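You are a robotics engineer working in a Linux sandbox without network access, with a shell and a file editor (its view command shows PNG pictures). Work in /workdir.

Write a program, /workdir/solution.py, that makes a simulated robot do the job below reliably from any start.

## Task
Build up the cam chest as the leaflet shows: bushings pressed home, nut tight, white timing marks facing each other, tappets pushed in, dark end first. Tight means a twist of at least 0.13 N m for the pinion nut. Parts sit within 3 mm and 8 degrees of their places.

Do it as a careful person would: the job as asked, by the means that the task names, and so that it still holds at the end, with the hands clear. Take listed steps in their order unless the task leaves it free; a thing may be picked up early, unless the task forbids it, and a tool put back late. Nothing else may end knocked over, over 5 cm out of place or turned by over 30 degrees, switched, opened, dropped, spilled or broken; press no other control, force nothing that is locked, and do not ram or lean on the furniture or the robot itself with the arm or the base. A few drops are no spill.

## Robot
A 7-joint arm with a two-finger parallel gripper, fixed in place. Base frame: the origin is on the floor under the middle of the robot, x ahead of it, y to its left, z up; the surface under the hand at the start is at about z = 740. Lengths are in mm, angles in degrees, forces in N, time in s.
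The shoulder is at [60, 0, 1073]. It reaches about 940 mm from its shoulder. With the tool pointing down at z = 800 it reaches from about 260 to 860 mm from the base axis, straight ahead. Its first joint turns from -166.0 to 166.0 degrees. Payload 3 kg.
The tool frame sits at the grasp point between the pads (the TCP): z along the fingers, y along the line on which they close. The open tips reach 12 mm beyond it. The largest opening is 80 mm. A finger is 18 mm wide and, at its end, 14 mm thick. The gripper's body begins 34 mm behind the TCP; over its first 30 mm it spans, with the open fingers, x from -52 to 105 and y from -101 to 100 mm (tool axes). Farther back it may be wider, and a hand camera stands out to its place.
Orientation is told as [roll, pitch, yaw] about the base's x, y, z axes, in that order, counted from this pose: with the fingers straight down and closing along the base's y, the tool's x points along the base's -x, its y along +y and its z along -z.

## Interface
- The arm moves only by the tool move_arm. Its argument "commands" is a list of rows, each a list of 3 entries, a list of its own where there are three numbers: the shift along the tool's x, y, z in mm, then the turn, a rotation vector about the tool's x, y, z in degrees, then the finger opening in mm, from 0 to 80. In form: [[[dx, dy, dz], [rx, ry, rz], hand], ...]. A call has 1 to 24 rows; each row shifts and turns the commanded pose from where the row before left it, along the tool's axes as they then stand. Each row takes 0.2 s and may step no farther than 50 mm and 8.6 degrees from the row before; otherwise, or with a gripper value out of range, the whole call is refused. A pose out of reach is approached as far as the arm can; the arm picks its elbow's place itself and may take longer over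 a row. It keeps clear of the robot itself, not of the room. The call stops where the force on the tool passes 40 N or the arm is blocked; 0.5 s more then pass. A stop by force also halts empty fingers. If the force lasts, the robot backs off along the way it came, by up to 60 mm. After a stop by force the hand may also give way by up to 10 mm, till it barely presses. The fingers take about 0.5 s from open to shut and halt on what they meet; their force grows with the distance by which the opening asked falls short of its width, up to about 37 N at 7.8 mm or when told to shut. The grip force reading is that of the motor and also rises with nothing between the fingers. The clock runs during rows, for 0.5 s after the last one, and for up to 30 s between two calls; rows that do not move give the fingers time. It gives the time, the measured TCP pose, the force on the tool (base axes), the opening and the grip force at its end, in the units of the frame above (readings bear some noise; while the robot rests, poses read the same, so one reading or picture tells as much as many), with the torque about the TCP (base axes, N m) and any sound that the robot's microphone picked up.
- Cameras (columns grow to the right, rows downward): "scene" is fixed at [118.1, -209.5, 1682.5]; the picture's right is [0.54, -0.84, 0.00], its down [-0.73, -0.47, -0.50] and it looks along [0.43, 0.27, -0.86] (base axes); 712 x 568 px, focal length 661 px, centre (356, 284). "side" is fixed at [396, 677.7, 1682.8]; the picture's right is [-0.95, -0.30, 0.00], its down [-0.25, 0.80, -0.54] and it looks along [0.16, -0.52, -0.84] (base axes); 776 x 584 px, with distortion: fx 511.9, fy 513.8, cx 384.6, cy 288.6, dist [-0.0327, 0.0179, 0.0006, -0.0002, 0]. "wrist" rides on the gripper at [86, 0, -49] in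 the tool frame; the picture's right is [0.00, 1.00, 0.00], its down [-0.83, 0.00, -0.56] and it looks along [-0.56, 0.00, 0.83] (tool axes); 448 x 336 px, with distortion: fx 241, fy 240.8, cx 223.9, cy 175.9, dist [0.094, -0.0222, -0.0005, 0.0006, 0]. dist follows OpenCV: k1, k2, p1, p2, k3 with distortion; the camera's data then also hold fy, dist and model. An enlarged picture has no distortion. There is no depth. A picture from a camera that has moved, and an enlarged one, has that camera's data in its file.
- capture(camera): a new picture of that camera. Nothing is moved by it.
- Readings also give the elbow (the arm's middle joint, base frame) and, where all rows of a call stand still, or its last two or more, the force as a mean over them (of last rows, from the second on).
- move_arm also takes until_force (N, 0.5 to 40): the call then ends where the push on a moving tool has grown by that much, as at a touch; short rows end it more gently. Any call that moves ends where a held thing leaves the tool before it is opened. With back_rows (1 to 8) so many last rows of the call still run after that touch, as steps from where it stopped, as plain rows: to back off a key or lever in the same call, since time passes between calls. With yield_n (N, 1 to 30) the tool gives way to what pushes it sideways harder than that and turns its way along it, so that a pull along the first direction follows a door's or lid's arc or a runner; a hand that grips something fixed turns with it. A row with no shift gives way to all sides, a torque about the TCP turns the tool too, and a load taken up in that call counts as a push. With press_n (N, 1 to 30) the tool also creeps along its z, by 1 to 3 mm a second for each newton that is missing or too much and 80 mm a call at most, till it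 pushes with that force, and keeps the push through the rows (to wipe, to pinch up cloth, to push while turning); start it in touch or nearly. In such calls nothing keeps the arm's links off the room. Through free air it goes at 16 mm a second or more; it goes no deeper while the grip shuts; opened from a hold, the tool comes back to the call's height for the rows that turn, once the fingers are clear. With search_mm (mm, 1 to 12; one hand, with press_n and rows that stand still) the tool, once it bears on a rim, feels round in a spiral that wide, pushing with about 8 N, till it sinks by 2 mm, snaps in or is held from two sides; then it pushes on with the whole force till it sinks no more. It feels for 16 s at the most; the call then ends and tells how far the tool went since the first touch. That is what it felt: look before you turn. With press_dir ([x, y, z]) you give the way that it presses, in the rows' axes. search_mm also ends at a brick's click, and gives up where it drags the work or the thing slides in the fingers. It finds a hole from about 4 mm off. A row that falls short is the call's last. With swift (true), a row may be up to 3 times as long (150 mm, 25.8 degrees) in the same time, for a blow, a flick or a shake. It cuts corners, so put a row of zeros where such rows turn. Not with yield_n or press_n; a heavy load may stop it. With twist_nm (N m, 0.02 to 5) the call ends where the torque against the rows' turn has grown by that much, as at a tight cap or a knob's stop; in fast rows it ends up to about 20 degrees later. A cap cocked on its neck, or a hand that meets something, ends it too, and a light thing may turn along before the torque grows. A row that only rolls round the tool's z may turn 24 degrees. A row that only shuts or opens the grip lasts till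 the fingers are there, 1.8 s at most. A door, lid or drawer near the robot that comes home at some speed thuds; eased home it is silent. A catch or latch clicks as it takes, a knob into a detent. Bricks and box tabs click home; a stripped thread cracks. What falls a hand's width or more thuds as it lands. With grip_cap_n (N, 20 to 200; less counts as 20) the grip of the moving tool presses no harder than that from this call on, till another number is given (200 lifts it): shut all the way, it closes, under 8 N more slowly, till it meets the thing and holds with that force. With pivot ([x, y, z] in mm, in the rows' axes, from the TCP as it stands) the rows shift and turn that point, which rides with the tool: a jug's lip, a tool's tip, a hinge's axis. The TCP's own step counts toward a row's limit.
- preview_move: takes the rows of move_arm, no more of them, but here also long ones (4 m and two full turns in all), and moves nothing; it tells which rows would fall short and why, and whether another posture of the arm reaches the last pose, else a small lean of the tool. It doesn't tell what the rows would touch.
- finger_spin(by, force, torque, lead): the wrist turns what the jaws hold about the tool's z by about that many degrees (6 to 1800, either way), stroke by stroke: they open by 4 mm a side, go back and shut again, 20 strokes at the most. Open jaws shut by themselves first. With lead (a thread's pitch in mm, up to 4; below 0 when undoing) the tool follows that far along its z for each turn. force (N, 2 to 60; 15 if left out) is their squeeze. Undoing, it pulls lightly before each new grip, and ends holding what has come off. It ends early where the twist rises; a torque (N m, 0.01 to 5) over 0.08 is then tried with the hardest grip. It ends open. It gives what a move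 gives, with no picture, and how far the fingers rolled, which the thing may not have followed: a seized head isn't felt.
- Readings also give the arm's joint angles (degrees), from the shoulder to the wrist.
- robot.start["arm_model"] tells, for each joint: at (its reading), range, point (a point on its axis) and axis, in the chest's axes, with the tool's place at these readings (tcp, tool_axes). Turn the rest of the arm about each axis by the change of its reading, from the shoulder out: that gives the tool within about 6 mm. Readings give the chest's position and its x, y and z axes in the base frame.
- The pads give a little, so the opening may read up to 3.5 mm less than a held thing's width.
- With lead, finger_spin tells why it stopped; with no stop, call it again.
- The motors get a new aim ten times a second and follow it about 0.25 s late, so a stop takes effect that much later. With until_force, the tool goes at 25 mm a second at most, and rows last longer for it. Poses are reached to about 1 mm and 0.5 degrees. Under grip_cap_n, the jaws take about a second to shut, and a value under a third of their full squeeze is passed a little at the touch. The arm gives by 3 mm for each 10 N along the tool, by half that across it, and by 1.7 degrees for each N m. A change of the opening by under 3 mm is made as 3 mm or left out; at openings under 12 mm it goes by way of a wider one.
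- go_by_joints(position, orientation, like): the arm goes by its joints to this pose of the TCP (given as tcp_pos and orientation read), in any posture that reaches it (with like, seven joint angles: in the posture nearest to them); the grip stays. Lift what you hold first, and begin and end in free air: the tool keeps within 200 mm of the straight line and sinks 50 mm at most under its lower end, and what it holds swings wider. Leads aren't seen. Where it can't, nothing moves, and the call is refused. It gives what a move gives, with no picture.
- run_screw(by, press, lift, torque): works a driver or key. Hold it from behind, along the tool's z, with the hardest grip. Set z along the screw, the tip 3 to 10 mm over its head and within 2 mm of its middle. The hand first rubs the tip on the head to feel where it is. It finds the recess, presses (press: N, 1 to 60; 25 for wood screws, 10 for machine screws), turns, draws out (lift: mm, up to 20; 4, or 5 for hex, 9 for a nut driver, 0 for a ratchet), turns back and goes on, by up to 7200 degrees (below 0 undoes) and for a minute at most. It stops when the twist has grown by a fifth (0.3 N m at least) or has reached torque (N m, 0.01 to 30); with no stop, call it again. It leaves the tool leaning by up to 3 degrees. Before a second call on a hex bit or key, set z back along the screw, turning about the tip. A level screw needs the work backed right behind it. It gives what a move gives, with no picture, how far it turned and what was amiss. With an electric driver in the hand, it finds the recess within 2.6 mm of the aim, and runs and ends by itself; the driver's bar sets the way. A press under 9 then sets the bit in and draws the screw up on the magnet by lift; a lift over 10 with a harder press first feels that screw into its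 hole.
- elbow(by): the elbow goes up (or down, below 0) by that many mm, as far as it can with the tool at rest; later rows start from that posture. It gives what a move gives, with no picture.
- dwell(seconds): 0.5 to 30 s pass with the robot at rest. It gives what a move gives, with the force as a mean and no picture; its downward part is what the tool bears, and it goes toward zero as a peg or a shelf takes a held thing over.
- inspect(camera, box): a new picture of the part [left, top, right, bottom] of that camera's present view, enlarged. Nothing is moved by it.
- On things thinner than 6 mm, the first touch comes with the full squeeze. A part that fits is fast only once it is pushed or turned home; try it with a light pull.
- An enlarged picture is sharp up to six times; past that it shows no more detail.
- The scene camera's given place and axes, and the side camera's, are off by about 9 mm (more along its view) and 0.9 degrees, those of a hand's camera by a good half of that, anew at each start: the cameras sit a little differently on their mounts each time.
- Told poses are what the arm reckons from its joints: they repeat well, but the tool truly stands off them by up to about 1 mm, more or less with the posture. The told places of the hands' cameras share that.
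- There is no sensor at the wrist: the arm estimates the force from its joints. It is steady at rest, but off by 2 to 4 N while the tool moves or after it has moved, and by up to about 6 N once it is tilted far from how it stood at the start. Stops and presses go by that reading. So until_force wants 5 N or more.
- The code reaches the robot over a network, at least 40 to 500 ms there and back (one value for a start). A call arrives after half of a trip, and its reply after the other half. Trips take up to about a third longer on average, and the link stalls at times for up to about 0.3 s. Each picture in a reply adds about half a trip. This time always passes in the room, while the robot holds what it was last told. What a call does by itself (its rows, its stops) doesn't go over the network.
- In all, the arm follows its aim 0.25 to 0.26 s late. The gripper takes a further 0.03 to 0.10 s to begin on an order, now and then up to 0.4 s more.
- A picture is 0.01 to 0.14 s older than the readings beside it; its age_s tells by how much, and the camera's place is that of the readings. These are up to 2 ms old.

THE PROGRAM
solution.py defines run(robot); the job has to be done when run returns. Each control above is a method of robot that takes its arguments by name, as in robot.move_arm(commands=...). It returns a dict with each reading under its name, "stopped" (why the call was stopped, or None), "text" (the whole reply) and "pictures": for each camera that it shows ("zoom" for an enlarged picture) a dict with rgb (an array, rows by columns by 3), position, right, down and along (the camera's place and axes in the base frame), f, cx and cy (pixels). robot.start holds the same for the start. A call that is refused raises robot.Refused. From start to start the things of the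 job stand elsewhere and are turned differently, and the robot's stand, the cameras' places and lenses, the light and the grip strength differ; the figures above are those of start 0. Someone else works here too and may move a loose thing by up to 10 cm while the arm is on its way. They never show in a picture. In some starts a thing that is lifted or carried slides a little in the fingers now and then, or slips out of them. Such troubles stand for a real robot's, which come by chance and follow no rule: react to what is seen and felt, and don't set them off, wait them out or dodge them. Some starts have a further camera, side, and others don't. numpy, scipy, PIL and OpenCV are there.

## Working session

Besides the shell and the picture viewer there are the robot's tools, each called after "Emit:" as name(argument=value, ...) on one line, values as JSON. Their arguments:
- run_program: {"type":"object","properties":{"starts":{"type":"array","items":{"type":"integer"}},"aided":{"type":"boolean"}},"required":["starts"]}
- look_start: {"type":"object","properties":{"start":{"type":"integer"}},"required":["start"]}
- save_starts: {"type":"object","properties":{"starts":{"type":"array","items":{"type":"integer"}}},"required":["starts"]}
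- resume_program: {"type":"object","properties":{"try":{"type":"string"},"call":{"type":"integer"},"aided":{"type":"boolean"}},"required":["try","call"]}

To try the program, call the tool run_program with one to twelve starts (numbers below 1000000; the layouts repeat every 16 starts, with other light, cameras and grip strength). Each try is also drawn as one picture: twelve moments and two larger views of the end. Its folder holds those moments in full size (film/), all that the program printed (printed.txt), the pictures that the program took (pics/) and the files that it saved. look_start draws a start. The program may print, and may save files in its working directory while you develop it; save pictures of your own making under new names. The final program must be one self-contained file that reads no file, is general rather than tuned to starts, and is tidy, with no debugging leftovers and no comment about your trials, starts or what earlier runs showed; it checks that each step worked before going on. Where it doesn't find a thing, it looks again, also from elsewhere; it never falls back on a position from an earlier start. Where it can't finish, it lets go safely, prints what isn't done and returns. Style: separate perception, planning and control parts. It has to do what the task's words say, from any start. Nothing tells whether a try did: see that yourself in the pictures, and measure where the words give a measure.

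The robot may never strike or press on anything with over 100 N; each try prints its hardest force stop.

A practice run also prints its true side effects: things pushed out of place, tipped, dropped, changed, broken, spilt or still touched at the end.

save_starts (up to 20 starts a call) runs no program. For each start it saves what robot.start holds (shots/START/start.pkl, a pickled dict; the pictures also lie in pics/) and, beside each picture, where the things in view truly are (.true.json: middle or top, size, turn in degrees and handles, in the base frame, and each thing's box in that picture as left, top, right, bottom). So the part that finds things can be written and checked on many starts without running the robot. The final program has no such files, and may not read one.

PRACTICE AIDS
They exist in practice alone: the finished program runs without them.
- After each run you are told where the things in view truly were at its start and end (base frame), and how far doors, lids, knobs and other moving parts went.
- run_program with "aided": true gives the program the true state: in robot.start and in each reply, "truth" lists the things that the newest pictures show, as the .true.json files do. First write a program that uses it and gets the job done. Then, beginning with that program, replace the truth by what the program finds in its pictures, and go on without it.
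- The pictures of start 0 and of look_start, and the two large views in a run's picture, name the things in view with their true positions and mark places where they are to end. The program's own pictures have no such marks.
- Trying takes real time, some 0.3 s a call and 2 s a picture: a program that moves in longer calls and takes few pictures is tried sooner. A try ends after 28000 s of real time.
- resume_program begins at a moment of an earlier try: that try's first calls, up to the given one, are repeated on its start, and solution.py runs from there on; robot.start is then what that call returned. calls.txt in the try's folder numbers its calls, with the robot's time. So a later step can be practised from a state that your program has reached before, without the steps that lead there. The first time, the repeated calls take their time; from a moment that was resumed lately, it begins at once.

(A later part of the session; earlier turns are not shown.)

Emit:
run_program(starts=[2000,2001,2002,2003,2004,2005,2006,2007,2008,2009,2010,2011], aided=false)

```text
start 2000: the program ran to its end; ended at 1234 s after 723 calls; force stops 0; side effects: none; picture: runs/026_start2000/film.png
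truly, at the start (base frame, mm): red cam gear middle [596.0, 278.0, 781.0], turned -45.0 degrees; yellow cam gear middle [473.0, 156.0, 776.0], turned -32.0 degrees; green cam gear middle [680.0, 372.0, 776.0], turned -14.0 degrees; blue cam gear middle [455.0, 285.0, 763.0], turned -122.0 degrees; oil pump worm middle [793.0, -171.0, 755.0], turned -21.0 degrees; pinion gear middle [440.0, -195.0, 745.0], turned -166.0 degrees; tappet middle [514.0, -142.0, 768.0], turned -81.0 degrees; brass shim middle [616.0, -136.0, 757.0], turned -90.0 degrees; tappet middle [521.0, -187.0, 768.0], turned -81.0 degrees; brass shim middle [616.0, -182.0, 757.0], turned -90.0 degrees; tappet middle [528.0, -233.0, 768.0], turned -81.0 degrees; brass shim middle [616.0, -228.0, 757.0], turned -90.0 degrees; tappet middle [535.0, -278.0, 768.0], turned -81.0 degrees; brass shim middle [616.0, -274.0, 757.0], turned -90.0 degrees; bronze bushing middle [586.0, 560.0, 750.0], turned -21.0 degrees; bronze bushing middle [394.0, 430.0, 750.0], turned 93.0 degrees
truly, at the end (base frame, mm): red cam gear middle [602.0, 149.0, 807.0], turned -89.0 degrees; yellow cam gear middle [580.0, 98.0, 807.0], turned -91.0 degrees; green cam gear middle [580.0, 42.0, 807.0], turned -91.0 degrees; blue cam gear middle [602.0, -9.0, 807.0], turned -90.0 degrees; oil pump worm middle [621.0, 91.0, 795.0], turned 38.0 degrees; pinion gear middle [622.0, 90.0, 816.0], turned -90.0 degrees; tappet middle [561.0, 166.0, 797.0], turned -112.0 degrees; brass shim middle [601.0, 149.0, 823.0], turned -100.0 degrees; tappet middle [540.0, 115.0, 797.0], turned -113.0 degrees; brass shim middle [580.0, 98.0, 823.0], turned 130.0 degrees; tappet middle [540.0, 25.0, 797.0], turned -67.0 degrees; brass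 shim middle [580.0, 42.0, 823.0], turned -1.0 degrees; tappet middle [561.0, -26.0, 797.0], turned -67.0 degrees; brass shim middle [601.0, -10.0, 823.0], turned 20.0 degrees; bronze bushing middle [580.0, 42.0, 778.0], turned -143.0 degrees; bronze bushing middle [601.0, 149.0, 778.0], turned -147.0 degrees
red bushing: the bushing isn't where it was
yellow bushing: the arm was stopped: stopped in row 2: the held thing left the tool; the commanded pose is now the measured one
blue bushing: the arm was stopped: stopped in row 4: the held thing left the tool; the commanded pose is now the measured one
blue bushing: the arm was stopped: stopped in row 4: the held thing left the tool; the commanded pose is now the measured one
The cam chest is built up.

start 2001: the program ran to its end; ended at 950 s after 601 calls; force stops 0; side effects: none; picture: runs/026_start2001/film.png
truly, at the start (base frame, mm): red cam gear middle [794.0, 343.0, 776.0], turned -145.0 degrees; yellow cam gear middle [556.0, 488.0, 776.0], turned -129.0 degrees; green cam gear middle [488.0, 51.0, 776.0], turned 120.0 degrees; blue cam gear middle [363.0, 390.0, 776.0], turned -128.0 degrees; oil pump worm middle [724.0, -41.0, 755.0], turned 129.0 degrees; pinion gear middle [804.0, -279.0, 745.0], turned -39.0 degrees; tappet middle [464.0, -180.0, 768.0], turned -104.0 degrees; brass shim middle [572.0, -202.0, 757.0], turned -101.0 degrees; tappet middle [452.0, -225.0, 768.0], turned -104.0 degrees; brass shim middle [563.0, -247.0, 757.0], turned -101.0 degrees; tappet middle [441.0, -269.0, 768.0], turned -104.0 degrees; brass shim middle [555.0, -292.0, 757.0], turned -101.0 degrees; tappet middle [429.0, -314.0, 768.0], turned -104.0 degrees; brass shim middle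 [546.0, -337.0, 757.0], turned -101.0 degrees; bronze bushing middle [432.0, 314.0, 750.0], turned -54.0 degrees; bronze bushing middle [667.0, 388.0, 758.0], turned 142.0 degrees
truly, at the end (base frame, mm): red cam gear middle [602.0, 99.0, 807.0], turned -91.0 degrees; yellow cam gear middle [580.0, 48.0, 807.0], turned -89.0 degrees; green cam gear middle [580.0, -8.0, 807.0], turned -92.0 degrees; blue cam gear middle [602.0, -59.0, 807.0], turned -90.0 degrees; oil pump worm middle [621.0, 41.0, 795.0], turned -81.0 degrees; pinion gear middle [622.0, 40.0, 816.0], turned -90.0 degrees; tappet middle [561.0, 116.0, 797.0], turned -113.0 degrees; brass shim middle [602.0, 100.0, 823.0], turned -100.0 degrees; tappet middle [540.0, 65.0, 797.0], turned -113.0 degrees; brass shim middle [580.0, 48.0, 823.0], turned 40.0 degrees; tappet middle [540.0, -24.0, 797.0], turned -67.0 degrees; brass shim middle [580.0, -8.0, 823.0], turned 0.0 degrees; tappet middle [561.0, -76.0, 797.0], turned -67.0 degrees; brass shim middle [602.0, -59.0, 823.0], turned 19.0 degrees; bronze bushing middle [580.0, 48.0, 778.0], turned 136.0 degrees; bronze bushing middle [580.0, -8.0, 778.0], turned 152.0 degrees
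The cam chest is built up.

start 2002: the program ran to its end; ended at 1211 s after 683 calls; force stops 0; side effects: none; picture: runs/026_start2002/film.png
truly, at the start (base frame, mm): red cam gear middle [472.0, 93.0, 776.0], turned -72.0 degrees; yellow cam gear middle [330.0, 279.0, 776.0], turned 107.0 degrees; green cam gear middle [474.0, 248.0, 776.0], turned -1.0 degrees; blue cam gear middle [435.0, -9.0, 776.0], turned 88.0 degrees; oil pump worm middle [715.0, -22.0, 755.0], turned -13.0 degrees; pinion gear middle [843.0, -153.0, 745.0], turned 149.0 degrees; tappet middle [436.0, -100.0, 768.0], turned -100.0 degrees; brass shim middle [563.0, -123.0, 757.0], turned -99.0 degrees; tappet middle [429.0, -145.0, 768.0], turned -100.0 degrees; brass shim middle [556.0, -169.0, 757.0], turned -99.0 degrees; tappet middle [421.0, -191.0, 768.0], turned -100.0 degrees; brass shim middle [548.0, -214.0, 757.0], turned -99.0 degrees; tappet middle [413.0, -236.0, 768.0], turned -100.0 degrees; brass shim middle [541.0, -260.0, 757.0], turned -99.0 degrees; bronze bushing middle [730.0, 221.0, 750.0], turned 123.0 degrees; bronze bushing middle [612.0, 549.0, 750.0], turned -80.0 degrees
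truly, at the end (base frame, mm): red cam gear middle [602.0, 149.0, 807.0], turned -91.0 degrees; yellow cam gear middle [580.0, 97.0, 807.0], turned -91.0 degrees; green cam gear middle [580.0, 42.0, 807.0], turned -90.0 degrees; blue cam gear middle [602.0, -9.0, 807.0], turned -90.0 degrees; oil pump worm middle [621.0, 90.0, 795.0], turned 152.0 degrees; pinion gear middle [621.0, 90.0, 816.0], turned -91.0 degrees; tappet middle [561.0, 166.0, 797.0], turned -113.0 degrees; brass shim middle [601.0, 149.0, 823.0], turned -121.0 degrees; tappet middle [540.0, 114.0, 797.0], turned -113.0 degrees; brass shim middle [580.0, 97.0, 823.0], turned 130.0 degrees; tappet middle [539.0, 25.0, 797.0], turned -68.0 degrees; brass shim middle [580.0, 42.0, 823.0], turned 0.0 degrees; tappet middle [561.0, -26.0, 797.0], turned -68.0 degrees; brass shim middle [601.0, -10.0, 823.0], turned 20.0 degrees; bronze bushing middle [580.0, 98.0, 778.0], turned -45.0 degrees; bronze bushing middle [580.0, 42.0, 778.0], turned 10.0 degrees
blue bushing: the arm was stopped: stopped in row 3: the held thing left the tool; the commanded pose is now the measured one
worm: the arm was stopped: stopped in row 4: the held thing left the tool; the commanded pose is now the measured one
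nut: the arm was stopped: the held thing left the tool; the commanded pose is now the measured one
The cam chest is built up.

start 2003: the program ran to its end; ended at 1095 s after 585 calls; force stops 0; side effects: none; picture: runs/026_start2003/film.png
truly, at the start (base frame, mm): red cam gear middle [675.0, 283.0, 776.0], turned -174.0 degrees; yellow cam gear middle [470.0, 99.0, 763.0], turned 154.0 degrees; green cam gear middle [795.0, 396.0, 776.0], turned 105.0 degrees; blue cam gear middle [352.0, 101.0, 776.0], turned 63.0 degrees; oil pump worm middle [429.0, -188.0, 755.0], turned -96.0 degrees; pinion gear middle [746.0, -269.0, 745.0], turned 15.0 degrees; tappet middle [536.0, -216.0, 768.0], turned -94.0 degrees; brass shim middle [616.0, -186.0, 757.0], turned -90.0 degrees; tappet middle [532.0, -262.0, 768.0], turned -94.0 degrees; brass shim middle [616.0, -232.0, 757.0], turned -90.0 degrees; tappet middle [529.0, -308.0, 768.0], turned -94.0 degrees; brass shim middle [616.0, -278.0, 757.0], turned -90.0 degrees; tappet middle [526.0, -354.0, 768.0], turned -94.0 degrees; brass shim middle [616.0, -324.0, 757.0], turned -90.0 degrees; bronze bushing middle [720.0, 202.0, 750.0], turned 83.0 degrees; bronze bushing middle [406.0, 387.0, 750.0], turned 158.0 degrees
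truly, at the end (base frame, mm): red cam gear middle [602.0, 99.0, 807.0], turned -91.0 degrees; yellow cam gear middle [580.0, 48.0, 807.0], turned -91.0 degrees; green cam gear middle [580.0, -8.0, 807.0], turned -89.0 degrees; blue cam gear middle [602.0, -59.0, 807.0], turned -90.0 degrees; oil pump worm middle [621.0, 40.0, 795.0], turned 54.0 degrees; pinion gear middle [621.0, 40.0, 816.0], turned -90.0 degrees; tappet middle [561.0, 116.0, 797.0], turned -113.0 degrees; brass shim middle [601.0, 99.0, 823.0], turned -100.0 degrees; tappet middle [540.0, 64.0, 797.0], turned -113.0 degrees; brass shim middle [581.0, 47.0, 823.0], turned 130.0 degrees; tappet middle [540.0, -25.0, 797.0], turned -68.0 degrees; brass shim middle [581.0, -8.0, 823.0], turned -2.0 degrees; tappet middle [561.0, -76.0, 797.0], turned -68.0 degrees; brass shim middle [602.0, -60.0, 823.0], turned 20.0 degrees; bronze bushing middle [580.0, 48.0, 778.0], turned -76.0 degrees; bronze bushing middle [601.0, 99.0, 778.0], turned -64.0 degrees
red bushing: the arm was stopped: the held thing left the tool; the commanded pose is now the measured one
The cam chest is built up.

start 2004: the program ran to its end; ended at 754 s after 417 calls; force stops 0; side effects: none; picture: runs/026_start2004/film.png
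truly, at the start (base frame, mm): red cam gear middle [750.0, -370.0, 776.0], turned 60.0 degrees; yellow cam gear middle [458.0, -145.0, 776.0], turned 137.0 degrees; green cam gear middle [821.0, -248.0, 776.0], turned 127.0 degrees; blue cam gear middle [417.0, -238.0, 776.0], turned -110.0 degrees; oil pump worm middle [225.0, -363.0, 755.0], turned 107.0 degrees; pinion gear middle [95.0, -506.0, 745.0], turned 32.0 degrees; tappet middle [197.0, -556.0, 768.0], turned -132.0 degrees; brass shim middle [269.0, -602.0, 757.0], turned -135.0 degrees; tappet middle [166.0, -590.0, 768.0], turned -132.0 degrees; brass shim middle [236.0, -635.0, 757.0], turned -135.0 degrees; tappet middle [135.0, -624.0, 768.0], turned -132.0 degrees; brass shim middle [204.0, -668.0, 757.0], turned -135.0 degrees; tappet middle [104.0, -658.0, 768.0], turned -132.0 degrees; brass shim middle [171.0, -700.0, 757.0], turned -135.0 degrees; bronze bushing middle [507.0, -79.0, 750.0], turned 24.0 degrees; bronze bushing middle [652.0, -70.0, 750.0], turned 10.0 degrees
truly, at the end (base frame, mm): red cam gear middle [750.0, -370.0, 776.0], turned 60.0 degrees; yellow cam gear middle [458.0, -145.0, 776.0], turned 137.0 degrees; green cam gear middle [821.0, -248.0, 776.0], turned 127.0 degrees; blue cam gear middle [417.0, -238.0, 776.0], turned -110.0 degrees; oil pump worm middle [225.0, -363.0, 755.0], turned 107.0 degrees; pinion gear middle [95.0, -506.0, 745.0], turned 32.0 degrees; tappet middle [197.0, -556.0, 768.0], turned -132.0 degrees; brass shim middle [269.0, -602.0, 757.0], turned -135.0 degrees; tappet middle [166.0, -590.0, 768.0], turned -132.0 degrees; brass shim middle [236.0, -635.0, 757.0], turned -135.0 degrees; tappet middle [135.0, -624.0, 768.0], turned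 -132.0 degrees; brass shim middle [204.0, -668.0, 757.0], turned -135.0 degrees; tappet middle [104.0, -658.0, 768.0], turned -132.0 degrees; brass shim middle [171.0, -700.0, 757.0], turned -135.0 degrees; bronze bushing middle [460.0, -390.0, 778.0], turned 99.0 degrees; bronze bushing middle [409.0, -412.0, 778.0], turned 69.0 degrees
blue bushing: the arm was stopped: the held thing left the tool; the commanded pose is now the measured one
blue bushing: the fingers met something on the way to the bushing
Stopped, as the blue bushing has been tried too often. Not done: blue bushing, worm, pinion, nut, yellow cam gear, red cam gear, green cam gear, blue cam gear, red shim, yellow shim, green shim, blue shim, red tappet, yellow tappet, green tappet, blue tappet.

start 2005: the program ran to its end; ended at 1110 s after 617 calls; force stops 0; side effects: none; picture: runs/026_start2005/film.png
truly, at the start (base frame, mm): red cam gear middle [745.0, 143.0, 776.0], turned -107.0 degrees; yellow cam gear middle [570.0, 341.0, 776.0], turned -158.0 degrees; green cam gear middle [473.0, -27.0, 776.0], turned 81.0 degrees; blue cam gear middle [481.0, -182.0, 776.0], turned 76.0 degrees; oil pump worm middle [459.0, -400.0, 755.0], turned 122.0 degrees; pinion gear middle [680.0, -439.0, 753.0], turned 141.0 degrees; tappet middle [535.0, -336.0, 768.0], turned -90.0 degrees; brass shim middle [616.0, -336.0, 757.0], turned -90.0 degrees; tappet middle [535.0, -382.0, 768.0], turned -90.0 degrees; brass shim middle [616.0, -382.0, 757.0], turned -90.0 degrees; tappet middle [535.0, -428.0, 768.0], turned -90.0 degrees; brass shim middle [616.0, -428.0, 757.0], turned -90.0 degrees; tappet middle [535.0, -474.0, 768.0], turned -90.0 degrees; brass shim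 middle [616.0, -474.0, 757.0], turned -90.0 degrees; bronze bushing middle [700.0, 54.0, 750.0], turned 33.0 degrees; bronze bushing middle [673.0, 227.0, 758.0], turned -22.0 degrees
truly, at the end (base frame, mm): red cam gear middle [602.0, -51.0, 807.0], turned -90.0 degrees; yellow cam gear middle [580.0, -102.0, 807.0], turned -90.0 degrees; green cam gear middle [580.0, -158.0, 807.0], turned -91.0 degrees; blue cam gear middle [602.0, -209.0, 807.0], turned -90.0 degrees; oil pump worm middle [621.0, -110.0, 795.0], turned -98.0 degrees; pinion gear middle [621.0, -110.0, 816.0], turned -91.0 degrees; tappet middle [561.0, -34.0, 797.0], turned -113.0 degrees; brass shim middle [602.0, -51.0, 823.0], turned -100.0 degrees; tappet middle [540.0, -86.0, 797.0], turned -113.0 degrees; brass shim middle [580.0, -102.0, 823.0], turned -50.0 degrees; tappet middle [540.0, -175.0, 797.0], turned -68.0 degrees; brass shim middle [580.0, -157.0, 823.0], turned 0.0 degrees; tappet middle [561.0, -226.0, 797.0], turned -68.0 degrees; brass shim middle [601.0, -209.0, 823.0], turned 19.0 degrees; bronze bushing middle [580.0, -102.0, 778.0], turned -167.0 degrees; bronze bushing middle [580.0, -158.0, 778.0], turned -12.0 degrees
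blue bushing: the bushing isn't where it was
blue cam gear: the blue cam gear sits badly in the fingers
The cam chest is built up.

start 2006: the program ran to its end; ended at 930 s after 575 calls; force stops 0; side effects: none; picture: runs/026_start2006/film.png
truly, at the start (base frame, mm): red cam gear middle [517.0, -409.0, 772.0], turned -73.0 degrees; yellow cam gear middle [465.0, -209.0, 763.0], turned 73.0 degrees; green cam gear middle [261.0, -298.0, 776.0], turned 148.0 degrees; blue cam gear middle [223.0, -431.0, 776.0], turned 88.0 degrees; oil pump worm middle [283.0, -842.0, 755.0], turned -133.0 degrees; pinion gear middle [77.0, -419.0, 745.0], turned -140.0 degrees; tappet middle [176.0, -581.0, 768.0], turned -135.0 degrees; brass shim middle [233.0, -638.0, 757.0], turned -135.0 degrees; tappet middle [144.0, -613.0, 768.0], turned -135.0 degrees; brass shim middle [201.0, -670.0, 757.0], turned -135.0 degrees; tappet middle [111.0, -646.0, 768.0], turned -135.0 degrees; brass shim middle [168.0, -703.0, 757.0], turned -135.0 degrees; tappet middle [78.0, -678.0, 768.0], turned -135.0 degrees; brass shim middle [136.0, -735.0, 757.0], turned -135.0 degrees; bronze bushing middle [615.0, -86.0, 750.0], turned -38.0 degrees; bronze bushing middle [667.0, -365.0, 750.0], turned -22.0 degrees
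truly, at the end (base frame, mm): red cam gear middle [425.0, -426.0, 807.0], turned -131.0 degrees; yellow cam gear middle [373.0, -447.0, 807.0], turned -137.0 degrees; green cam gear middle [334.0, -487.0, 807.0], turned -135.0 degrees; blue cam gear middle [313.0, -538.0, 807.0], turned -135.0 degrees; oil pump worm middle [397.0, -481.0, 795.0], turned -42.0 degrees; pinion gear middle [398.0, -482.0, 816.0], turned -135.0 degrees; tappet middle [408.0, -385.0, 797.0], turned -157.0 degrees; brass shim middle [425.0, -425.0, 823.0], turned -145.0 degrees; tappet middle [356.0, -407.0, 797.0], turned -158.0 degrees; brass shim middle [373.0, -448.0, 823.0], turned 85.0 degrees; tappet middle [293.0, -470.0, 797.0], turned -112.0 degrees; brass shim middle [335.0, -486.0, 823.0], turned -46.0 degrees; tappet middle [272.0, -521.0, 797.0], turned -112.0 degrees; brass shim middle [313.0, -538.0, 823.0], turned -25.0 degrees; bronze bushing middle [373.0, -447.0, 778.0], turned 27.0 degrees; bronze bushing middle [334.0, -486.0, 778.0], turned -109.0 degrees
The cam chest is built up.

start 2007: the program ran to its end; ended at 1084 s after 583 calls; force stops 0; side effects: none; picture: runs/026_start2007/film.png
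truly, at the start (base frame, mm): red cam gear middle [478.0, 112.0, 776.0], turned -174.0 degrees; yellow cam gear middle [349.0, 163.0, 776.0], turned -79.0 degrees; green cam gear middle [616.0, 241.0, 781.0], turned -39.0 degrees; blue cam gear middle [788.0, 432.0, 776.0], turned -32.0 degrees; oil pump worm middle [814.0, -139.0, 755.0], turned 110.0 degrees; pinion gear middle [721.0, -30.0, 745.0], turned -173.0 degrees; tappet middle [460.0, -40.0, 768.0], turned -123.0 degrees; brass shim middle [573.0, -146.0, 757.0], turned -94.0 degrees; tappet middle [435.0, -79.0, 768.0], turned -123.0 degrees; brass shim middle [570.0, -192.0, 757.0], turned -94.0 degrees; tappet middle [411.0, -118.0, 768.0], turned -123.0 degrees; brass shim middle [566.0, -238.0, 757.0], turned -94.0 degrees; tappet middle [386.0, -157.0, 768.0], turned -123.0 degrees; brass shim middle [562.0, -283.0, 757.0], turned -94.0 degrees; bronze bushing middle [453.0, 527.0, 750.0], turned 85.0 degrees; bronze bushing middle [531.0, 433.0, 758.0], turned -159.0 degrees
truly, at the end (base frame, mm): red cam gear middle [602.0, 149.0, 807.0], turned -90.0 degrees; yellow cam gear middle [580.0, 98.0, 807.0], turned -92.0 degrees; green cam gear middle [580.0, 42.0, 807.0], turned -88.0 degrees; blue cam gear middle [602.0, -9.0, 807.0], turned -91.0 degrees; oil pump worm middle [621.0, 90.0, 795.0], turned 160.0 degrees; pinion gear middle [622.0, 90.0, 816.0], turned -90.0 degrees; tappet middle [561.0, -26.0, 797.0], turned -67.0 degrees; brass shim middle [601.0, 149.0, 823.0], turned -100.0 degrees; tappet middle [540.0, 26.0, 797.0], turned -67.0 degrees; brass shim middle [581.0, 97.0, 823.0], turned -50.0 degrees; tappet middle [540.0, 115.0, 797.0], turned -112.0 degrees; brass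 shim middle [580.0, 42.0, 823.0], turned -1.0 degrees; tappet middle [561.0, 166.0, 797.0], turned -112.0 degrees; brass shim middle [601.0, -9.0, 823.0], turned 20.0 degrees; bronze bushing middle [580.0, 42.0, 778.0], turned 99.0 degrees; bronze bushing middle [580.0, 98.0, 778.0], turned -69.0 degrees
The cam chest is built up.

start 2008: the program ran to its end; ended at 1037 s after 603 calls; force stops 0; side effects: none; picture: runs/026_start2008/film.png
truly, at the start (base frame, mm): red cam gear middle [620.0, 175.0, 781.0], turned -50.0 degrees; yellow cam gear middle [712.0, 228.0, 776.0], turned -166.0 degrees; green cam gear middle [409.0, 213.0, 776.0], turned 146.0 degrees; blue cam gear middle [367.0, 84.0, 776.0], turned 47.0 degrees; oil pump worm middle [410.0, -293.0, 755.0], turned -163.0 degrees; pinion gear middle [728.0, -273.0, 745.0], turned 54.0 degrees; tappet middle [535.0, -236.0, 768.0], turned -90.0 degrees; brass shim middle [608.0, -218.0, 757.0], turned -90.0 degrees; tappet middle [535.0, -282.0, 768.0], turned -90.0 degrees; brass shim middle [608.0, -264.0, 757.0], turned -90.0 degrees; tappet middle [535.0, -328.0, 768.0], turned -90.0 degrees; brass shim middle [608.0, -310.0, 757.0], turned -90.0 degrees; tappet middle [535.0, -374.0, 768.0], turned -90.0 degrees; brass shim middle [609.0, -356.0, 757.0], turned -90.0 degrees; bronze bushing middle [519.0, 437.0, 750.0], turned 84.0 degrees; bronze bushing middle [800.0, 297.0, 750.0], turned -83.0 degrees
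truly, at the end (base frame, mm): red cam gear middle [602.0, 49.0, 807.0], turned -90.0 degrees; yellow cam gear middle [580.0, -2.0, 807.0], turned -90.0 degrees; green cam gear middle [580.0, -58.0, 807.0], turned -92.0 degrees; blue cam gear middle [602.0, -109.0, 807.0], turned -90.0 degrees; oil pump worm middle [621.0, -9.0, 795.0], turned -23.0 degrees; pinion gear middle [621.0, -10.0, 816.0], turned -90.0 degrees; tappet middle [561.0, 66.0, 797.0], turned -112.0 degrees; brass shim middle [602.0, 50.0, 823.0], turned -80.0 degrees; tappet middle [540.0, 14.0, 797.0], turned -113.0 degrees; brass shim middle [580.0, -2.0, 823.0], turned 130.0 degrees; tappet middle [540.0, -75.0, 797.0], turned -67.0 degrees; brass shim middle [580.0, -58.0, 823.0], turned -1.0 degrees; tappet middle [561.0, -126.0, 797.0], turned -67.0 degrees; brass shim middle [602.0, -110.0, 823.0], turned 20.0 degrees; bronze bushing middle [580.0, -2.0, 778.0], turned 165.0 degrees; bronze bushing middle [601.0, -109.0, 778.0], turned 40.0 degrees
The cam chest is built up.

start 2009: the program ran to its end; ended at 888 s after 551 calls; force stops 0; side effects: none; picture: runs/026_start2009/film.png
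truly, at the start (base frame, mm): red cam gear middle [655.0, 32.0, 772.0], turned 151.0 degrees; yellow cam gear middle [477.0, 64.0, 763.0], turned 97.0 degrees; green cam gear middle [734.0, 142.0, 776.0], turned 139.0 degrees; blue cam gear middle [404.0, 94.0, 776.0], turned 103.0 degrees; oil pump worm middle [429.0, -243.0, 755.0], turned -17.0 degrees; pinion gear middle [698.0, -312.0, 753.0], turned 148.0 degrees; tappet middle [543.0, -311.0, 768.0], turned -91.0 degrees; brass shim middle [616.0, -336.0, 757.0], turned -90.0 degrees; tappet middle [542.0, -357.0, 768.0], turned -91.0 degrees; brass shim middle [616.0, -382.0, 757.0], turned -90.0 degrees; tappet middle [540.0, -403.0, 768.0], turned -91.0 degrees; brass shim middle [616.0, -428.0, 757.0], turned -90.0 degrees; tappet middle [539.0, -449.0, 768.0], turned -91.0 degrees; brass shim middle [616.0, -474.0, 757.0], turned -90.0 degrees; bronze bushing middle [568.0, 293.0, 750.0], turned -9.0 degrees; bronze bushing middle [698.0, 244.0, 758.0], turned 75.0 degrees
truly, at the end (base frame, mm): red cam gear middle [602.0, -51.0, 807.0], turned -89.0 degrees; yellow cam gear middle [580.0, -102.0, 807.0], turned -89.0 degrees; green cam gear middle [580.0, -158.0, 807.0], turned -91.0 degrees; blue cam gear middle [601.0, -209.0, 807.0], turned -90.0 degrees; oil pump worm middle [621.0, -109.0, 795.0], turned 113.0 degrees; pinion gear middle [621.0, -110.0, 816.0], turned -90.0 degrees; tappet middle [540.0, -175.0, 797.0], turned -68.0 degrees; brass shim middle [601.0, -51.0, 823.0], turned -99.0 degrees; tappet middle [561.0, -34.0, 797.0], turned -113.0 degrees; brass shim middle [581.0, -102.0, 823.0], turned 130.0 degrees; tappet middle [540.0, -85.0, 797.0], turned -113.0 degrees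; brass shim middle [581.0, -157.0, 823.0], turned -1.0 degrees; tappet middle [561.0, -226.0, 797.0], turned -68.0 degrees; brass shim middle [601.0, -210.0, 823.0], turned 20.0 degrees; bronze bushing middle [601.0, -51.0, 778.0], turned 20.0 degrees; bronze bushing middle [580.0, -158.0, 778.0], turned -75.0 degrees
The cam chest is built up.

start 2010: the program ran to its end; ended at 973 s after 534 calls; force stops 0; side effects: none; picture: runs/026_start2010/film.png
truly, at the start (base frame, mm): red cam gear middle [476.0, 79.0, 776.0], turned 164.0 degrees; yellow cam gear middle [693.0, 139.0, 763.0], turned 121.0 degrees; green cam gear middle [350.0, 120.0, 776.0], turned 98.0 degrees; blue cam gear middle [594.0, 440.0, 776.0], turned 40.0 degrees; oil pump worm middle [398.0, -354.0, 755.0], turned 123.0 degrees; pinion gear middle [787.0, -314.0, 745.0], turned 80.0 degrees; tappet middle [452.0, -129.0, 768.0], turned -78.0 degrees; brass shim middle [595.0, -234.0, 757.0], turned -103.0 degrees; tappet middle [462.0, -174.0, 768.0], turned -78.0 degrees; brass shim middle [585.0, -278.0, 757.0], turned -103.0 degrees; tappet middle [472.0, -219.0, 768.0], turned -78.0 degrees; brass shim middle [575.0, -323.0, 757.0], turned -103.0 degrees; tappet middle [481.0, -264.0, 768.0], turned -78.0 degrees; brass shim middle [564.0, -368.0, 757.0], turned -103.0 degrees; bronze bushing middle [697.0, 241.0, 750.0], turned 126.0 degrees; bronze bushing middle [465.0, 272.0, 750.0], turned 19.0 degrees
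truly, at the end (base frame, mm): red cam gear middle [602.0, 49.0, 807.0], turned -90.0 degrees; yellow cam gear middle [580.0, -2.0, 807.0], turned -90.0 degrees; green cam gear middle [580.0, -58.0, 807.0], turned -90.0 degrees; blue cam gear middle [602.0, -109.0, 807.0], turned -90.0 degrees; oil pump worm middle [621.0, -9.0, 795.0], turned -167.0 degrees; pinion gear middle [622.0, -10.0, 816.0], turned -90.0 degrees; tappet middle [561.0, 66.0, 797.0], turned -113.0 degrees; brass shim middle [602.0, 49.0, 823.0], turned -80.0 degrees; tappet middle [540.0, 14.0, 797.0], turned -113.0 degrees; brass shim middle [581.0, -2.0, 823.0], turned 130.0 degrees; tappet middle [540.0, -75.0, 797.0], turned -68.0 degrees; brass shim middle [580.0, -58.0, 823.0], turned 0.0 degrees; tappet middle [561.0, -126.0, 797.0], turned -68.0 degrees; brass shim middle [602.0, -110.0, 823.0], turned 20.0 degrees; bronze bushing middle [580.0, -2.0, 778.0], turned 5.0 degrees; bronze bushing middle [601.0, 49.0, 778.0], turned 150.0 degrees
The cam chest is built up.

start 2011: the program ran to its end; ended at 1212 s after 643 calls; force stops 0; side effects: none; picture: runs/026_start2011/film.png
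truly, at the start (base frame, mm): red cam gear middle [544.0, 194.0, 774.0], turned 166.0 degrees; yellow cam gear middle [487.0, 322.0, 776.0], turned 81.0 degrees; green cam gear middle [359.0, 60.0, 776.0], turned -67.0 degrees; blue cam gear middle [460.0, -49.0, 776.0], turned -150.0 degrees; oil pump worm middle [710.0, -131.0, 753.0], turned -25.0 degrees; pinion gear middle [828.0, -355.0, 745.0], turned -84.0 degrees; tappet middle [416.0, -198.0, 768.0], turned -77.0 degrees; brass shim middle [607.0, -161.0, 757.0], turned -106.0 degrees; tappet middle [427.0, -243.0, 768.0], turned -77.0 degrees; brass shim middle [594.0, -205.0, 757.0], turned -106.0 degrees; tappet middle [437.0, -288.0, 768.0], turned -77.0 degrees; brass shim middle [582.0, -249.0, 757.0], turned -106.0 degrees; tappet middle [448.0, -333.0, 768.0], turned -77.0 degrees; brass shim middle [569.0, -294.0, 757.0], turned -106.0 degrees; bronze bushing middle [536.0, 495.0, 750.0], turned -65.0 degrees; bronze bushing middle [856.0, 213.0, 750.0], turned -150.0 degrees
truly, at the end (base frame, mm): red cam gear middle [602.0, 99.0, 807.0], turned -88.0 degrees; yellow cam gear middle [580.0, 48.0, 807.0], turned -90.0 degrees; green cam gear middle [580.0, -8.0, 807.0], turned -90.0 degrees; blue cam gear middle [602.0, -59.0, 807.0], turned -89.0 degrees; oil pump worm middle [621.0, 41.0, 795.0], turned 146.0 degrees; pinion gear middle [621.0, 41.0, 816.0], turned -90.0 degrees; tappet middle [561.0, 116.0, 797.0], turned -112.0 degrees; brass shim middle [601.0, 100.0, 823.0], turned -99.0 degrees; tappet middle [540.0, 65.0, 797.0], turned -113.0 degrees; brass shim middle [580.0, 48.0, 823.0], turned 130.0 degrees; tappet middle [540.0, -24.0, 797.0], turned -68.0 degrees; brass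 shim middle [580.0, -7.0, 823.0], turned 0.0 degrees; tappet middle [561.0, -76.0, 797.0], turned -67.0 degrees; brass shim middle [602.0, -59.0, 823.0], turned 21.0 degrees; bronze bushing middle [601.0, 99.0, 778.0], turned -59.0 degrees; bronze bushing middle [601.0, -59.0, 778.0], turned -87.0 degrees
The cam chest is built up.
```

```bash
cd /workdir; ls runs/026_start2004; ls runs/026_start2004/pics | wc -l; ls runs/026_start2004/pics | tail -5; sed -n 180,420p runs/026_start2004/calls.txt | cut -c1-110 | awk 'NR%1==0' | head -120
```

```text
calls.txt
film
film.png
pics
printed.txt
solution.py
306
458_zoom.png
460_zoom.json
460_zoom.png
462_zoom.json
462_zoom.png
180 230.3 s move_arm
181 231.6 s move_arm
182 233.5 s move_arm
183 234.5 s move_arm
184 238.3 s go_by_joints
185 238.5 s inspect
186 241.4 s go_by_joints
187 241.6 s inspect
188 245.6 s go_by_joints
189 245.8 s inspect
190 248.6 s go_by_joints
191 249.9 s move_arm
192 250.0 s inspect
193 251.8 s move_arm
194 251.9 s inspect
195 254.7 s move_arm
196 255.8 s move_arm
197 257.3 s move_arm
198 258.5 s move_arm
199 258.6 s inspect
200 261.6 s go_by_joints
201 262.4 s move_arm
202 263.5 s move_arm
203 264.9 s move_arm
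204 266.0 s move_arm
205 267.2 s move_arm
206 269.6 s go_by_joints
207 269.7 s inspect
208 276.4 s go_by_joints
209 276.6 s inspect
210 281.2 s go_by_joints
211 281.4 s inspect
212 297.8 s go_by_joints
213 298.0 s inspect
214 299.4 s move_arm
215 300.8 s move_arm
216 304.3 s move_arm
217 307.0 s move_arm
218 307.9 s move_arm
219 308.7 s move_arm
220 310.2 s move_arm
221 311.6 s move_arm
222 313.1 s move_arm
223 314.6 s move_arm
224 316.0 s move_arm
225 317.5 s move_arm
226 318.9 s move_arm
227 320.4 s move_arm
228 322.1 s move_arm
229 323.4 s move_arm
230 326.1 s go_by_joints
231 326.3 s inspect
232 331.7 s go_by_joints
233 331.8 s inspect
234 335.1 s go_by_joints
235 335.2 s inspect
236 356.9 s go_by_joints
237 357.0 s inspect
238 358.4 s move_arm
239 359.9 s move_arm
240 363.5 s move_arm
241 367.0 s move_arm
242 367.8 s move_arm
243 368.7 s move_arm
244 369.9 s move_arm
245 371.4 s move_arm
246 372.8 s move_arm
247 374.3 s move_arm
248 375.8 s move_arm
249 377.1 s move_arm
250 378.3 s move_arm
251 380.0 s move_arm
252 381.5 s move_arm
253 383.2 s move_arm
254 384.7 s move_arm
255 386.5 s go_by_joints
256 386.7 s inspect
257 389.9 s go_by_joints
258 390.1 s inspect
259 395.3 s go_by_joints
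260 395.5 s inspect
261 403.9 s go_by_joints
262 404.0 s inspect
263 409.4 s go_by_joints
264 409.6 s inspect
265 412.8 s go_by_joints
266 413.0 s inspect
267 441.0 s go_by_joints
268 441.2 s inspect
269 442.8 s move_arm
270 444.2 s move_arm
271 447.7 s move_arm
272 450.8 s move_arm
273 451.6 s move_arm
274 452.5 s move_arm
275 453.9 s move_arm
276 455.4 s move_arm
277 456.9 s move_arm
278 458.1 s move_arm
279 459.4 s move_arm
280 460.6 s move_arm
281 461.9 s move_arm
282 463.4 s move_arm
283 464.8 s move_arm
284 466.5 s move_arm
285 467.8 s move_arm
286 469.4 s go_by_joints
287 469.6 s inspect
288 472.8 s go_by_joints
289 472.9 s inspect
290 478.2 s go_by_joints
291 478.3 s inspect
292 490.1 s go_by_joints
293 490.2 s inspect
294 491.6 s move_arm
295 493.0 s move_arm
296 496.5 s move_arm
297 499.3 s move_arm
298 500.1 s move_arm
299 501.0 s move_arm
```

View /workdir/runs/026_start2004/film.png

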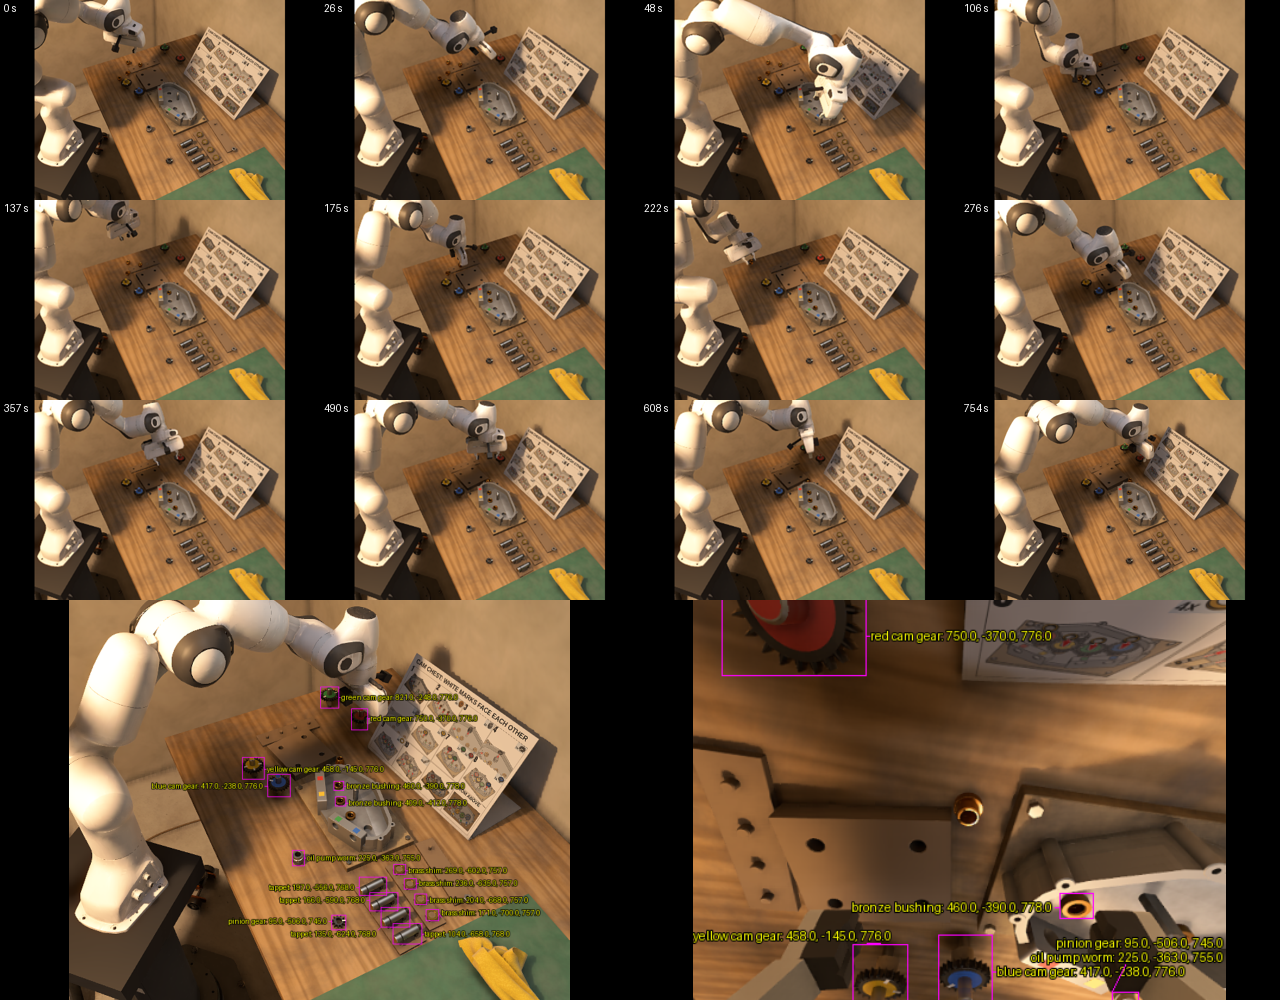

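```bash
cd /workdir; cat runs/026_start2004/calls.txt | awk '{printf "%s:%s ", $1, substr($4,1,1)} END {print ""}' | cut -c900-3000; ls runs/026_start2004/pics | grep png | tail -75 | tr '\n' ' '; cat dev/replay.py | head -60; cat dev/dbg.py | head -120
```

```text
 169:m 170:i 171:m 172:m 173:m 174:m 175:i 176:g 177:m 178:i 179:m 180:m 181:m 182:m 183:m 184:g 185:i 186:g 187:i 188:g 189:i 190:g 191:m 192:i 193:m 194:i 195:m 196:m 197:m 198:m 199:i 200:g 201:m 202:m 203:m 204:m 205:m 206:g 207:i 208:g 209:i 210:g 211:i 212:g 213:i 214:m 215:m 216:m 217:m 218:m 219:m 220:m 221:m 222:m 223:m 224:m 225:m 226:m 227:m 228:m 229:m 230:g 231:i 232:g 233:i 234:g 235:i 236:g 237:i 238:m 239:m 240:m 241:m 242:m 243:m 244:m 245:m 246:m 247:m 248:m 249:m 250:m 251:m 252:m 253:m 254:m 255:g 256:i 257:g 258:i 259:g 260:i 261:g 262:i 263:g 264:i 265:g 266:i 267:g 268:i 269:m 270:m 271:m 272:m 273:m 274:m 275:m 276:m 277:m 278:m 279:m 280:m 281:m 282:m 283:m 284:m 285:m 286:g 287:i 288:g 289:i 290:g 291:i 292:g 293:i 294:m 295:m 296:m 297:m 298:m 299:m 300:m 301:m 302:m 303:m 304:g 305:i 306:g 307:i 308:g 309:i 310:g 311:i 312:m 313:m 314:m 315:m 316:m 317:m 318:m 319:m 320:m 321:m 322:g 323:i 324:g 325:i 326:g 327:i 328:g 329:i 330:m 331:m 332:m 333:m 334:m 335:m 336:m 337:m 338:m 339:m 340:g 341:i 342:g 343:i 344:g 345:i 346:g 347:i 348:m 349:m 350:m 351:m 352:m 353:m 354:m 355:m 356:m 357:m 358:g 359:i 360:g 361:i 362:g 363:i 364:g 365:i 366:m 367:m 368:m 369:m 370:m 371:m 372:m 373:m 374:m 375:m 376:g 377:i 378:g 379:i 380:g 381:i 382:g 383:i 384:m 385:m 386:m 387:m 388:m 389:m 390:m 391:m 392:m 393:m 394:g 395:i 396:g 397:i 398:g 399:i 400:g 401:m 402:i 403:m 404:i 405:m 406:m 407:m 408:m 409:m 410:m 411:m 412:g 413:i 414:g 415:i 416:g 417:i 
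111_zoom.png 113_zoom.png 119_zoom.png 123_zoom.png 127_zoom.png 135_zoom.png 139_zoom.png 141_zoom.png 147_zoom.png 150_zoom.png 154_zoom.png 162_zoom.png 165_zoom.png 168_zoom.png 173_zoom.png 177_zoom.png 180_zoom.png 188_zoom.png 192_zoom.png 194_zoom.png 199_zoom.png 203_zoom.png 211_zoom.png 213_zoom.png 215_zoom.png 219_zoom.png 221_zoom.png 226_zoom.png 235_zoom.png 238_zoom.png 240_zoom.png 243_zoom.png 262_zoom.png 265_zoom.png 267_zoom.png 270_zoom.png 290_zoom.png 292_zoom.png 294_zoom.png 297_zoom.png 299_zoom.png 301_zoom.png 304_zoom.png 324_zoom.png 326_zoom.png 328_zoom.png 331_zoom.png 343_zoom.png 345_zoom.png 348_zoom.png 350_zoom.png 363_zoom.png 365_zoom.png 367_zoom.png 369_zoom.png 382_zoom.png 384_zoom.png 386_zoom.png 388_zoom.png 401_zoom.png 403_zoom.png 405_zoom.png 408_zoom.png 420_zoom.png 422_zoom.png 424_zoom.png 427_zoom.png 439_zoom.png 441_zoom.png 443_zoom.png 447_zoom.png 449_zoom.png 458_zoom.png 460_zoom.png 462_zoom.png # replay.py RUNDIR.. : rebuild surveys/N.pkl from a run's pics (no log needed)
from lib import *
class Replay:
    class Refused(Exception): pass
    def __init__(s,R):
        n=int(R.split('start')[1]); s.start=pickle.load(open('/workdir/shots/%d/start.pkl'%(n%16),'rb')); s.files=iter(sorted(glob.glob(R+'/pics/*_zoom.json')))
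        for c in('wrist','scene'): s.start['pictures'][c]=s.pic(R+'/pics/000_%s.json'%c)
    def pic(s,f): return dict(json.load(open(f)),rgb=cv2.imread(f[:-4]+'png')[...,::-1].copy())
    def inspect(s,**k): return dict(pictures=dict(zoom=s.pic(next(s.files))))
    def go_by_joints(s,position,orientation,like): return {'tcp_pos':position,'orientation':orientation,'joint angles':like,'opening':80,'stopped':None}
def scout_of(R):
    r=Replay(R); K=Kinematics(r.start); arm,sc=Arm(r,Rig(K)),Scene(guess_chest(r.start['pictures']['scene'],BENCH_GUESS)); return Scout(arm,Planner(K,sc)),sc,arm.rig
def surveyed(R):
    S,sc,m=scout_of(R); close,Vs=S.measure_chest(),S.sweep_bench(); S.calibrate_on(close+Vs); return Vs,sc
RUNS=[r for r in sorted(glob.glob('/workdir/runs/01[3-7]_*')+glob.glob('/workdir/runs/0[2-9]?_*')) if len(glob.glob(r+'/pics/*zoom.json'))>74 and os.path.exists(r+'/pics/002_zoom.json')]
Rig.note_camera=lambda *a: None


# ---- dev wrapper ----
import sys, pickle, time, traceback, os
np.set_printoptions(suppress=True, precision=2, linewidth=170)
_LOG=[]; _N=[0,0]; _S={}
def _wrap(cls,name,fn):
    old=getattr(cls,name); setattr(cls,name,lambda *a,**k: fn(old,*a,**k))
def _call(old,s,control,aim=None,**k):
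    if time.time()-_S.setdefault('t0',time.time())>_S.get('cap',5400): raise RuntimeError('dev time cap')
    try: ok=old(s,control,aim,**k)
    except Refusal as e: print('REFUSED',e,s.joints.round(),np.round(k.get('like',0))); raise
    r=s.reading; _N[0]+=1
    extra={a:b for a,b in k.items() if a not in('commands','position','orientation','like')}
    who='/'.join(f.name for f in traceback.extract_stack()[-9:-2] if f.name not in('<lambda>','<genexpr>','follow','line','run','do_step','carry_out','manages','finish','see_home','<listcomp>','jump','swing_to','ever_wider','reaches') and not f.name.startswith('_'))
    more=[f'{a}={b}'[:(45 if 'as much as was' in str(b) else 400)] for a,b in r.items() if a not in _S['keys'] and not a.startswith(('joints allow','mean force'))]
    print('    #%d %.0fs'%(_N[0],r['clock']),who,list(extra.values()) or '',s.pose.p,'e',aim and (s.pose.p-aim.p).round(1),'F',r['contact_force'],'op',r['opening'],r['finger_force'],*more,r['text'].replace('\n','; ') if control=='finger_spin' else '', r['stopped'] if r['stopped'] and not more else '')
    return ok
_wrap(Arm,'call',_call)
def _zoom(old,s,*a):
    v=old(s,*a); _N[0]+=1; v.n=len(_LOG)
    _LOG.append(dict(jpg=cv2.imencode('.png',v.rgb)[1],told=(v.told.p,v.told.R),f=v.f,centre=v.centre,p=s.pose.p,R=s.pose.R,opening=s.opening,q=s.joints,call=_N[0])); return v
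_wrap(Arm,'zoom',_zoom)
def _ov(tag,v,things):
    im=cv2.resize(v.rgb,None,fx=1.5,fy=1.5,interpolation=cv2.INTER_CUBIC)
    for t,col in zip(things,((0,255,255),(255,0,255))):
        for u,w in ((v.trace(t.kind,t.pose)[1]+.5)*1.5-.5).round().astype(int): im[w:w+2,u:u+2]=col
    cv2.putText(im,'%d %s %.2f'%(v.n,tag,things[0].support),(5,22),0,.7,(255,255,255),2); os.makedirs('ov',exist_ok=True); cv2.imwrite('ov/%03d_%s.jpg'%(v.n,tag),im[...,::-1])
_EV=[]
def _th(t): return (t.kind.name,t.pose.p,t.pose.R,t.support)
def _sc(s): return dict(chest=(s.chest.pose.p,s.chest.pose.R),fix=[_th(t) for t in s.fixtures],loose=[_th(t) for t in s.loose],fitted=[_th(t) for t in s.fitted])
def _refit(old,s,part,views):
    r=old(s,part,views); print('  refit',part.kind.name,[v.n for v in views],'d',r.middle-part.middle,turn_of(r.pose.R@part.pose.R.T).round(1),'sup %.2f'%r.support); _ov('refit',views[-1],[r])
    _EV.append(dict(ev='refit',views=[v.n for v in views],part=_th(part),scene=_sc(s))); return r
_wrap(Scene,'refit',_refit)
_FITS=[]
_fp=fit_pose
def fit_pose(*a,**k):
    r=_fp(*a,**k); _FITS.append(r); del _FITS[:-200]; return r
_PARTS=[]
_fpa=fit_part
def fit_part(*a,**k):
    r=_fpa(*a,**k); _PARTS.append(r); del _PARTS[:-200]; return r
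_sih=sight_in_hand
def sight_in_hand(kind,hold,c,view,screens):
    _FITS.clear(); r=_sih(kind,hold,c,view,screens); T=view.tool.inverse(); _FITS.extend([(view.tool@hold,-1)]*6*(not _FITS)); b=max(_FITS[5:],key=lambda f:f[1])
    d=lambda h:'%s %s'%((h@c-hold@c).round(1),turn_of(h.R@hold.R.T).round(1))
    print('  inhand',kind.name,view.n,'at',(r@c).round(1),'d',d(r),'sup %.2f'%max(f[1] for f in _FITS[:5]),'| free',d(T@b[0]),'%.2f'%b[1],len(_FITS)); _ov('hand',view,[Thing(kind,view.tool@r,b[1])])
    _EV.append(dict(ev='hand',views=[view.n],part=_th(Thing(kind,hold)),contact=c,scene=_sc(_S['scene']))); return r
def _home(old,s,part,way,views):
    _PARTS.clear(); r=old(s,part,way,views); b=max(_PARTS,key=lambda f:f.support); b=(b.pose,b.support)
    print('  HOME',bool(Step('',part.kind,part.pose,0).is_home(r)),part.kind.name,[v.n for v in views],part.pose.local(b[0].p),turn_of(part.pose.R.T@b[0].R).round(1),'%.2f'%b[1])
    if views: _ov('home',views[-1],[Thing(part.kind,*b)])
    _EV.append(dict(ev='home',views=[v.n for v in views],part=_th(part),scene=_sc(s))); return r
_wrap(Scene,'lined_up',_home)
def _finit(old,s,scene,views,place=None,radius=0): old(s,scene,views,place,radius); s.args=(place,radius)
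_wrap(Finder,'__init__',_finit)
def _d(sc,p): return '%s(%d,%d,%d t%d %.2f)'%(p.kind.name[:4],*sc.chest.pose.local(p.middle),angle_between(p.pose.axis,EZ),p.support)
def _stock(old,s):
    _EV.append(dict(ev='stock',args=s.args,views=[v.n for v in s.views],scene=_sc(s.scene)))
    n=len(s.scene.loose); t=time.process_time(); r=old(s); print('  stock',[v.n for v in s.views][:1],len(s.views),'r%d'%s.args[1],'%.0fs'%(time.process_time()-t),*[_d(s.scene,p) for p in s.scene.loose[n:]],'| doubt',*[_d(s.scene,p) for p in r if s.scene.missing(p.kind)][:4]); return r
_wrap(Finder,'take_stock',_stock)
def _plan(old,s,step):
    _EV.append(dict(ev='plan',call=_N[0],scene=_sc(s.scene))); t=time.process_time(); m=old(s,step); _S['scene']=s.scene
    print('  plan',m and _d(s.scene,m.part),'%.0fs'%(time.process_time()-t),'lee%d'%s.leeway,('DRAG',int(angle_between(m.tool.axis,-EZ)),(m.way[-1]@s.scene.chest.pose.R).round()) if isinstance(m,Drag) else m and (m.part.kind.name,'picktilt %d'%angle_between((m.part.pose@m.hold.inverse()).axis,-EZ),'lean %d'%round(heading(m.hold.axis[[2,0]]*(-1,1))),'bite %.1f'%(12-(m.hold@m.grip.point)[2])+' END'*m.grip.endwise+(' h%d skew%d as%d'%(m.grip.height,m.grip.skew,m.grip.aside))*(m.grip is not GRIPS[m.part.kind][0]),'final' if m.final else ('stage',s.scene.chest.pose.local(m.target.p).round(),m.tilt))); return m
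_wrap(Planner,'plan',_plan)
_cal=calibrate
def calibrate(c,p,v,rig):
    p,s=_cal(c,p,v,rig); print('  cal',p.p,'yaw %.2f sup %.2f'%(p.yaw,s),rig.mount.p,turn_of(rig.mount.R),rig.offsets); return p,s
_do=do_step
def do_step(step,*a):
    print('STEP',step.name,'cpu %.0f'%time.process_time()); return _do(step,*a)
def _init(old,s,*a): old(s,*a); _S['arm']=s
_wrap(Arm,'__init__',_init)
_run=run
def run(robot):
    real=sys.stdout; sys.stdout=open('out.txt','w',buffering=1); _S['keys']=set(robot.start)|{'truth'}; t=time.time()
    try: _run(robot); print('FINISHED')
    except Exception: traceback.print_exc(file=sys.stdout)
    a=_S['arm']; print('real %.0f cpu %.0f clock %.0f'%(time.time()-t,time.process_time(),a.reading['clock']))
    pickle.dump(dict(log=_LOG,ev=_EV,mount=(a.rig.mount.p,a.rig.mount.R),white=a.rig.white,offsets=a.rig.offsets,told=(a.rig.told_camera.p,a.rig.told_camera.R)),open('log.pkl','wb')); sys.stdout=real
```

```bash
cd /workdir; cat > /tmp/m.py <<'E'
import cv2,numpy as np,sys
R=sys.argv[1]; ns=[int(a) for a in sys.argv[3:]]
ims=[]
for n in ns:
    im=cv2.resize(cv2.imread('%s/pics/%03d_zoom.png'%(R,n)),(320,240),interpolation=cv2.INTER_AREA); cv2.putText(im,str(n),(4,20),0,.7,(255,255,255),2); ims.append(im)
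while len(ims)%4: ims.append(ims[0]*0)
cv2.imwrite(sys.argv[2],np.vstack([np.hstack(ims[i:i+4]) for i in range(0,len(ims),4)]))
E
cp /tmp/m.py dev/mosaic.py; python3 dev/mosaic.py runs/026_start2004 /tmp/a.png 226 235 243 262 270 290 297 304 324 331 343 350 363 369 382 388 408 427 439 447
```

```text
(no output)
```

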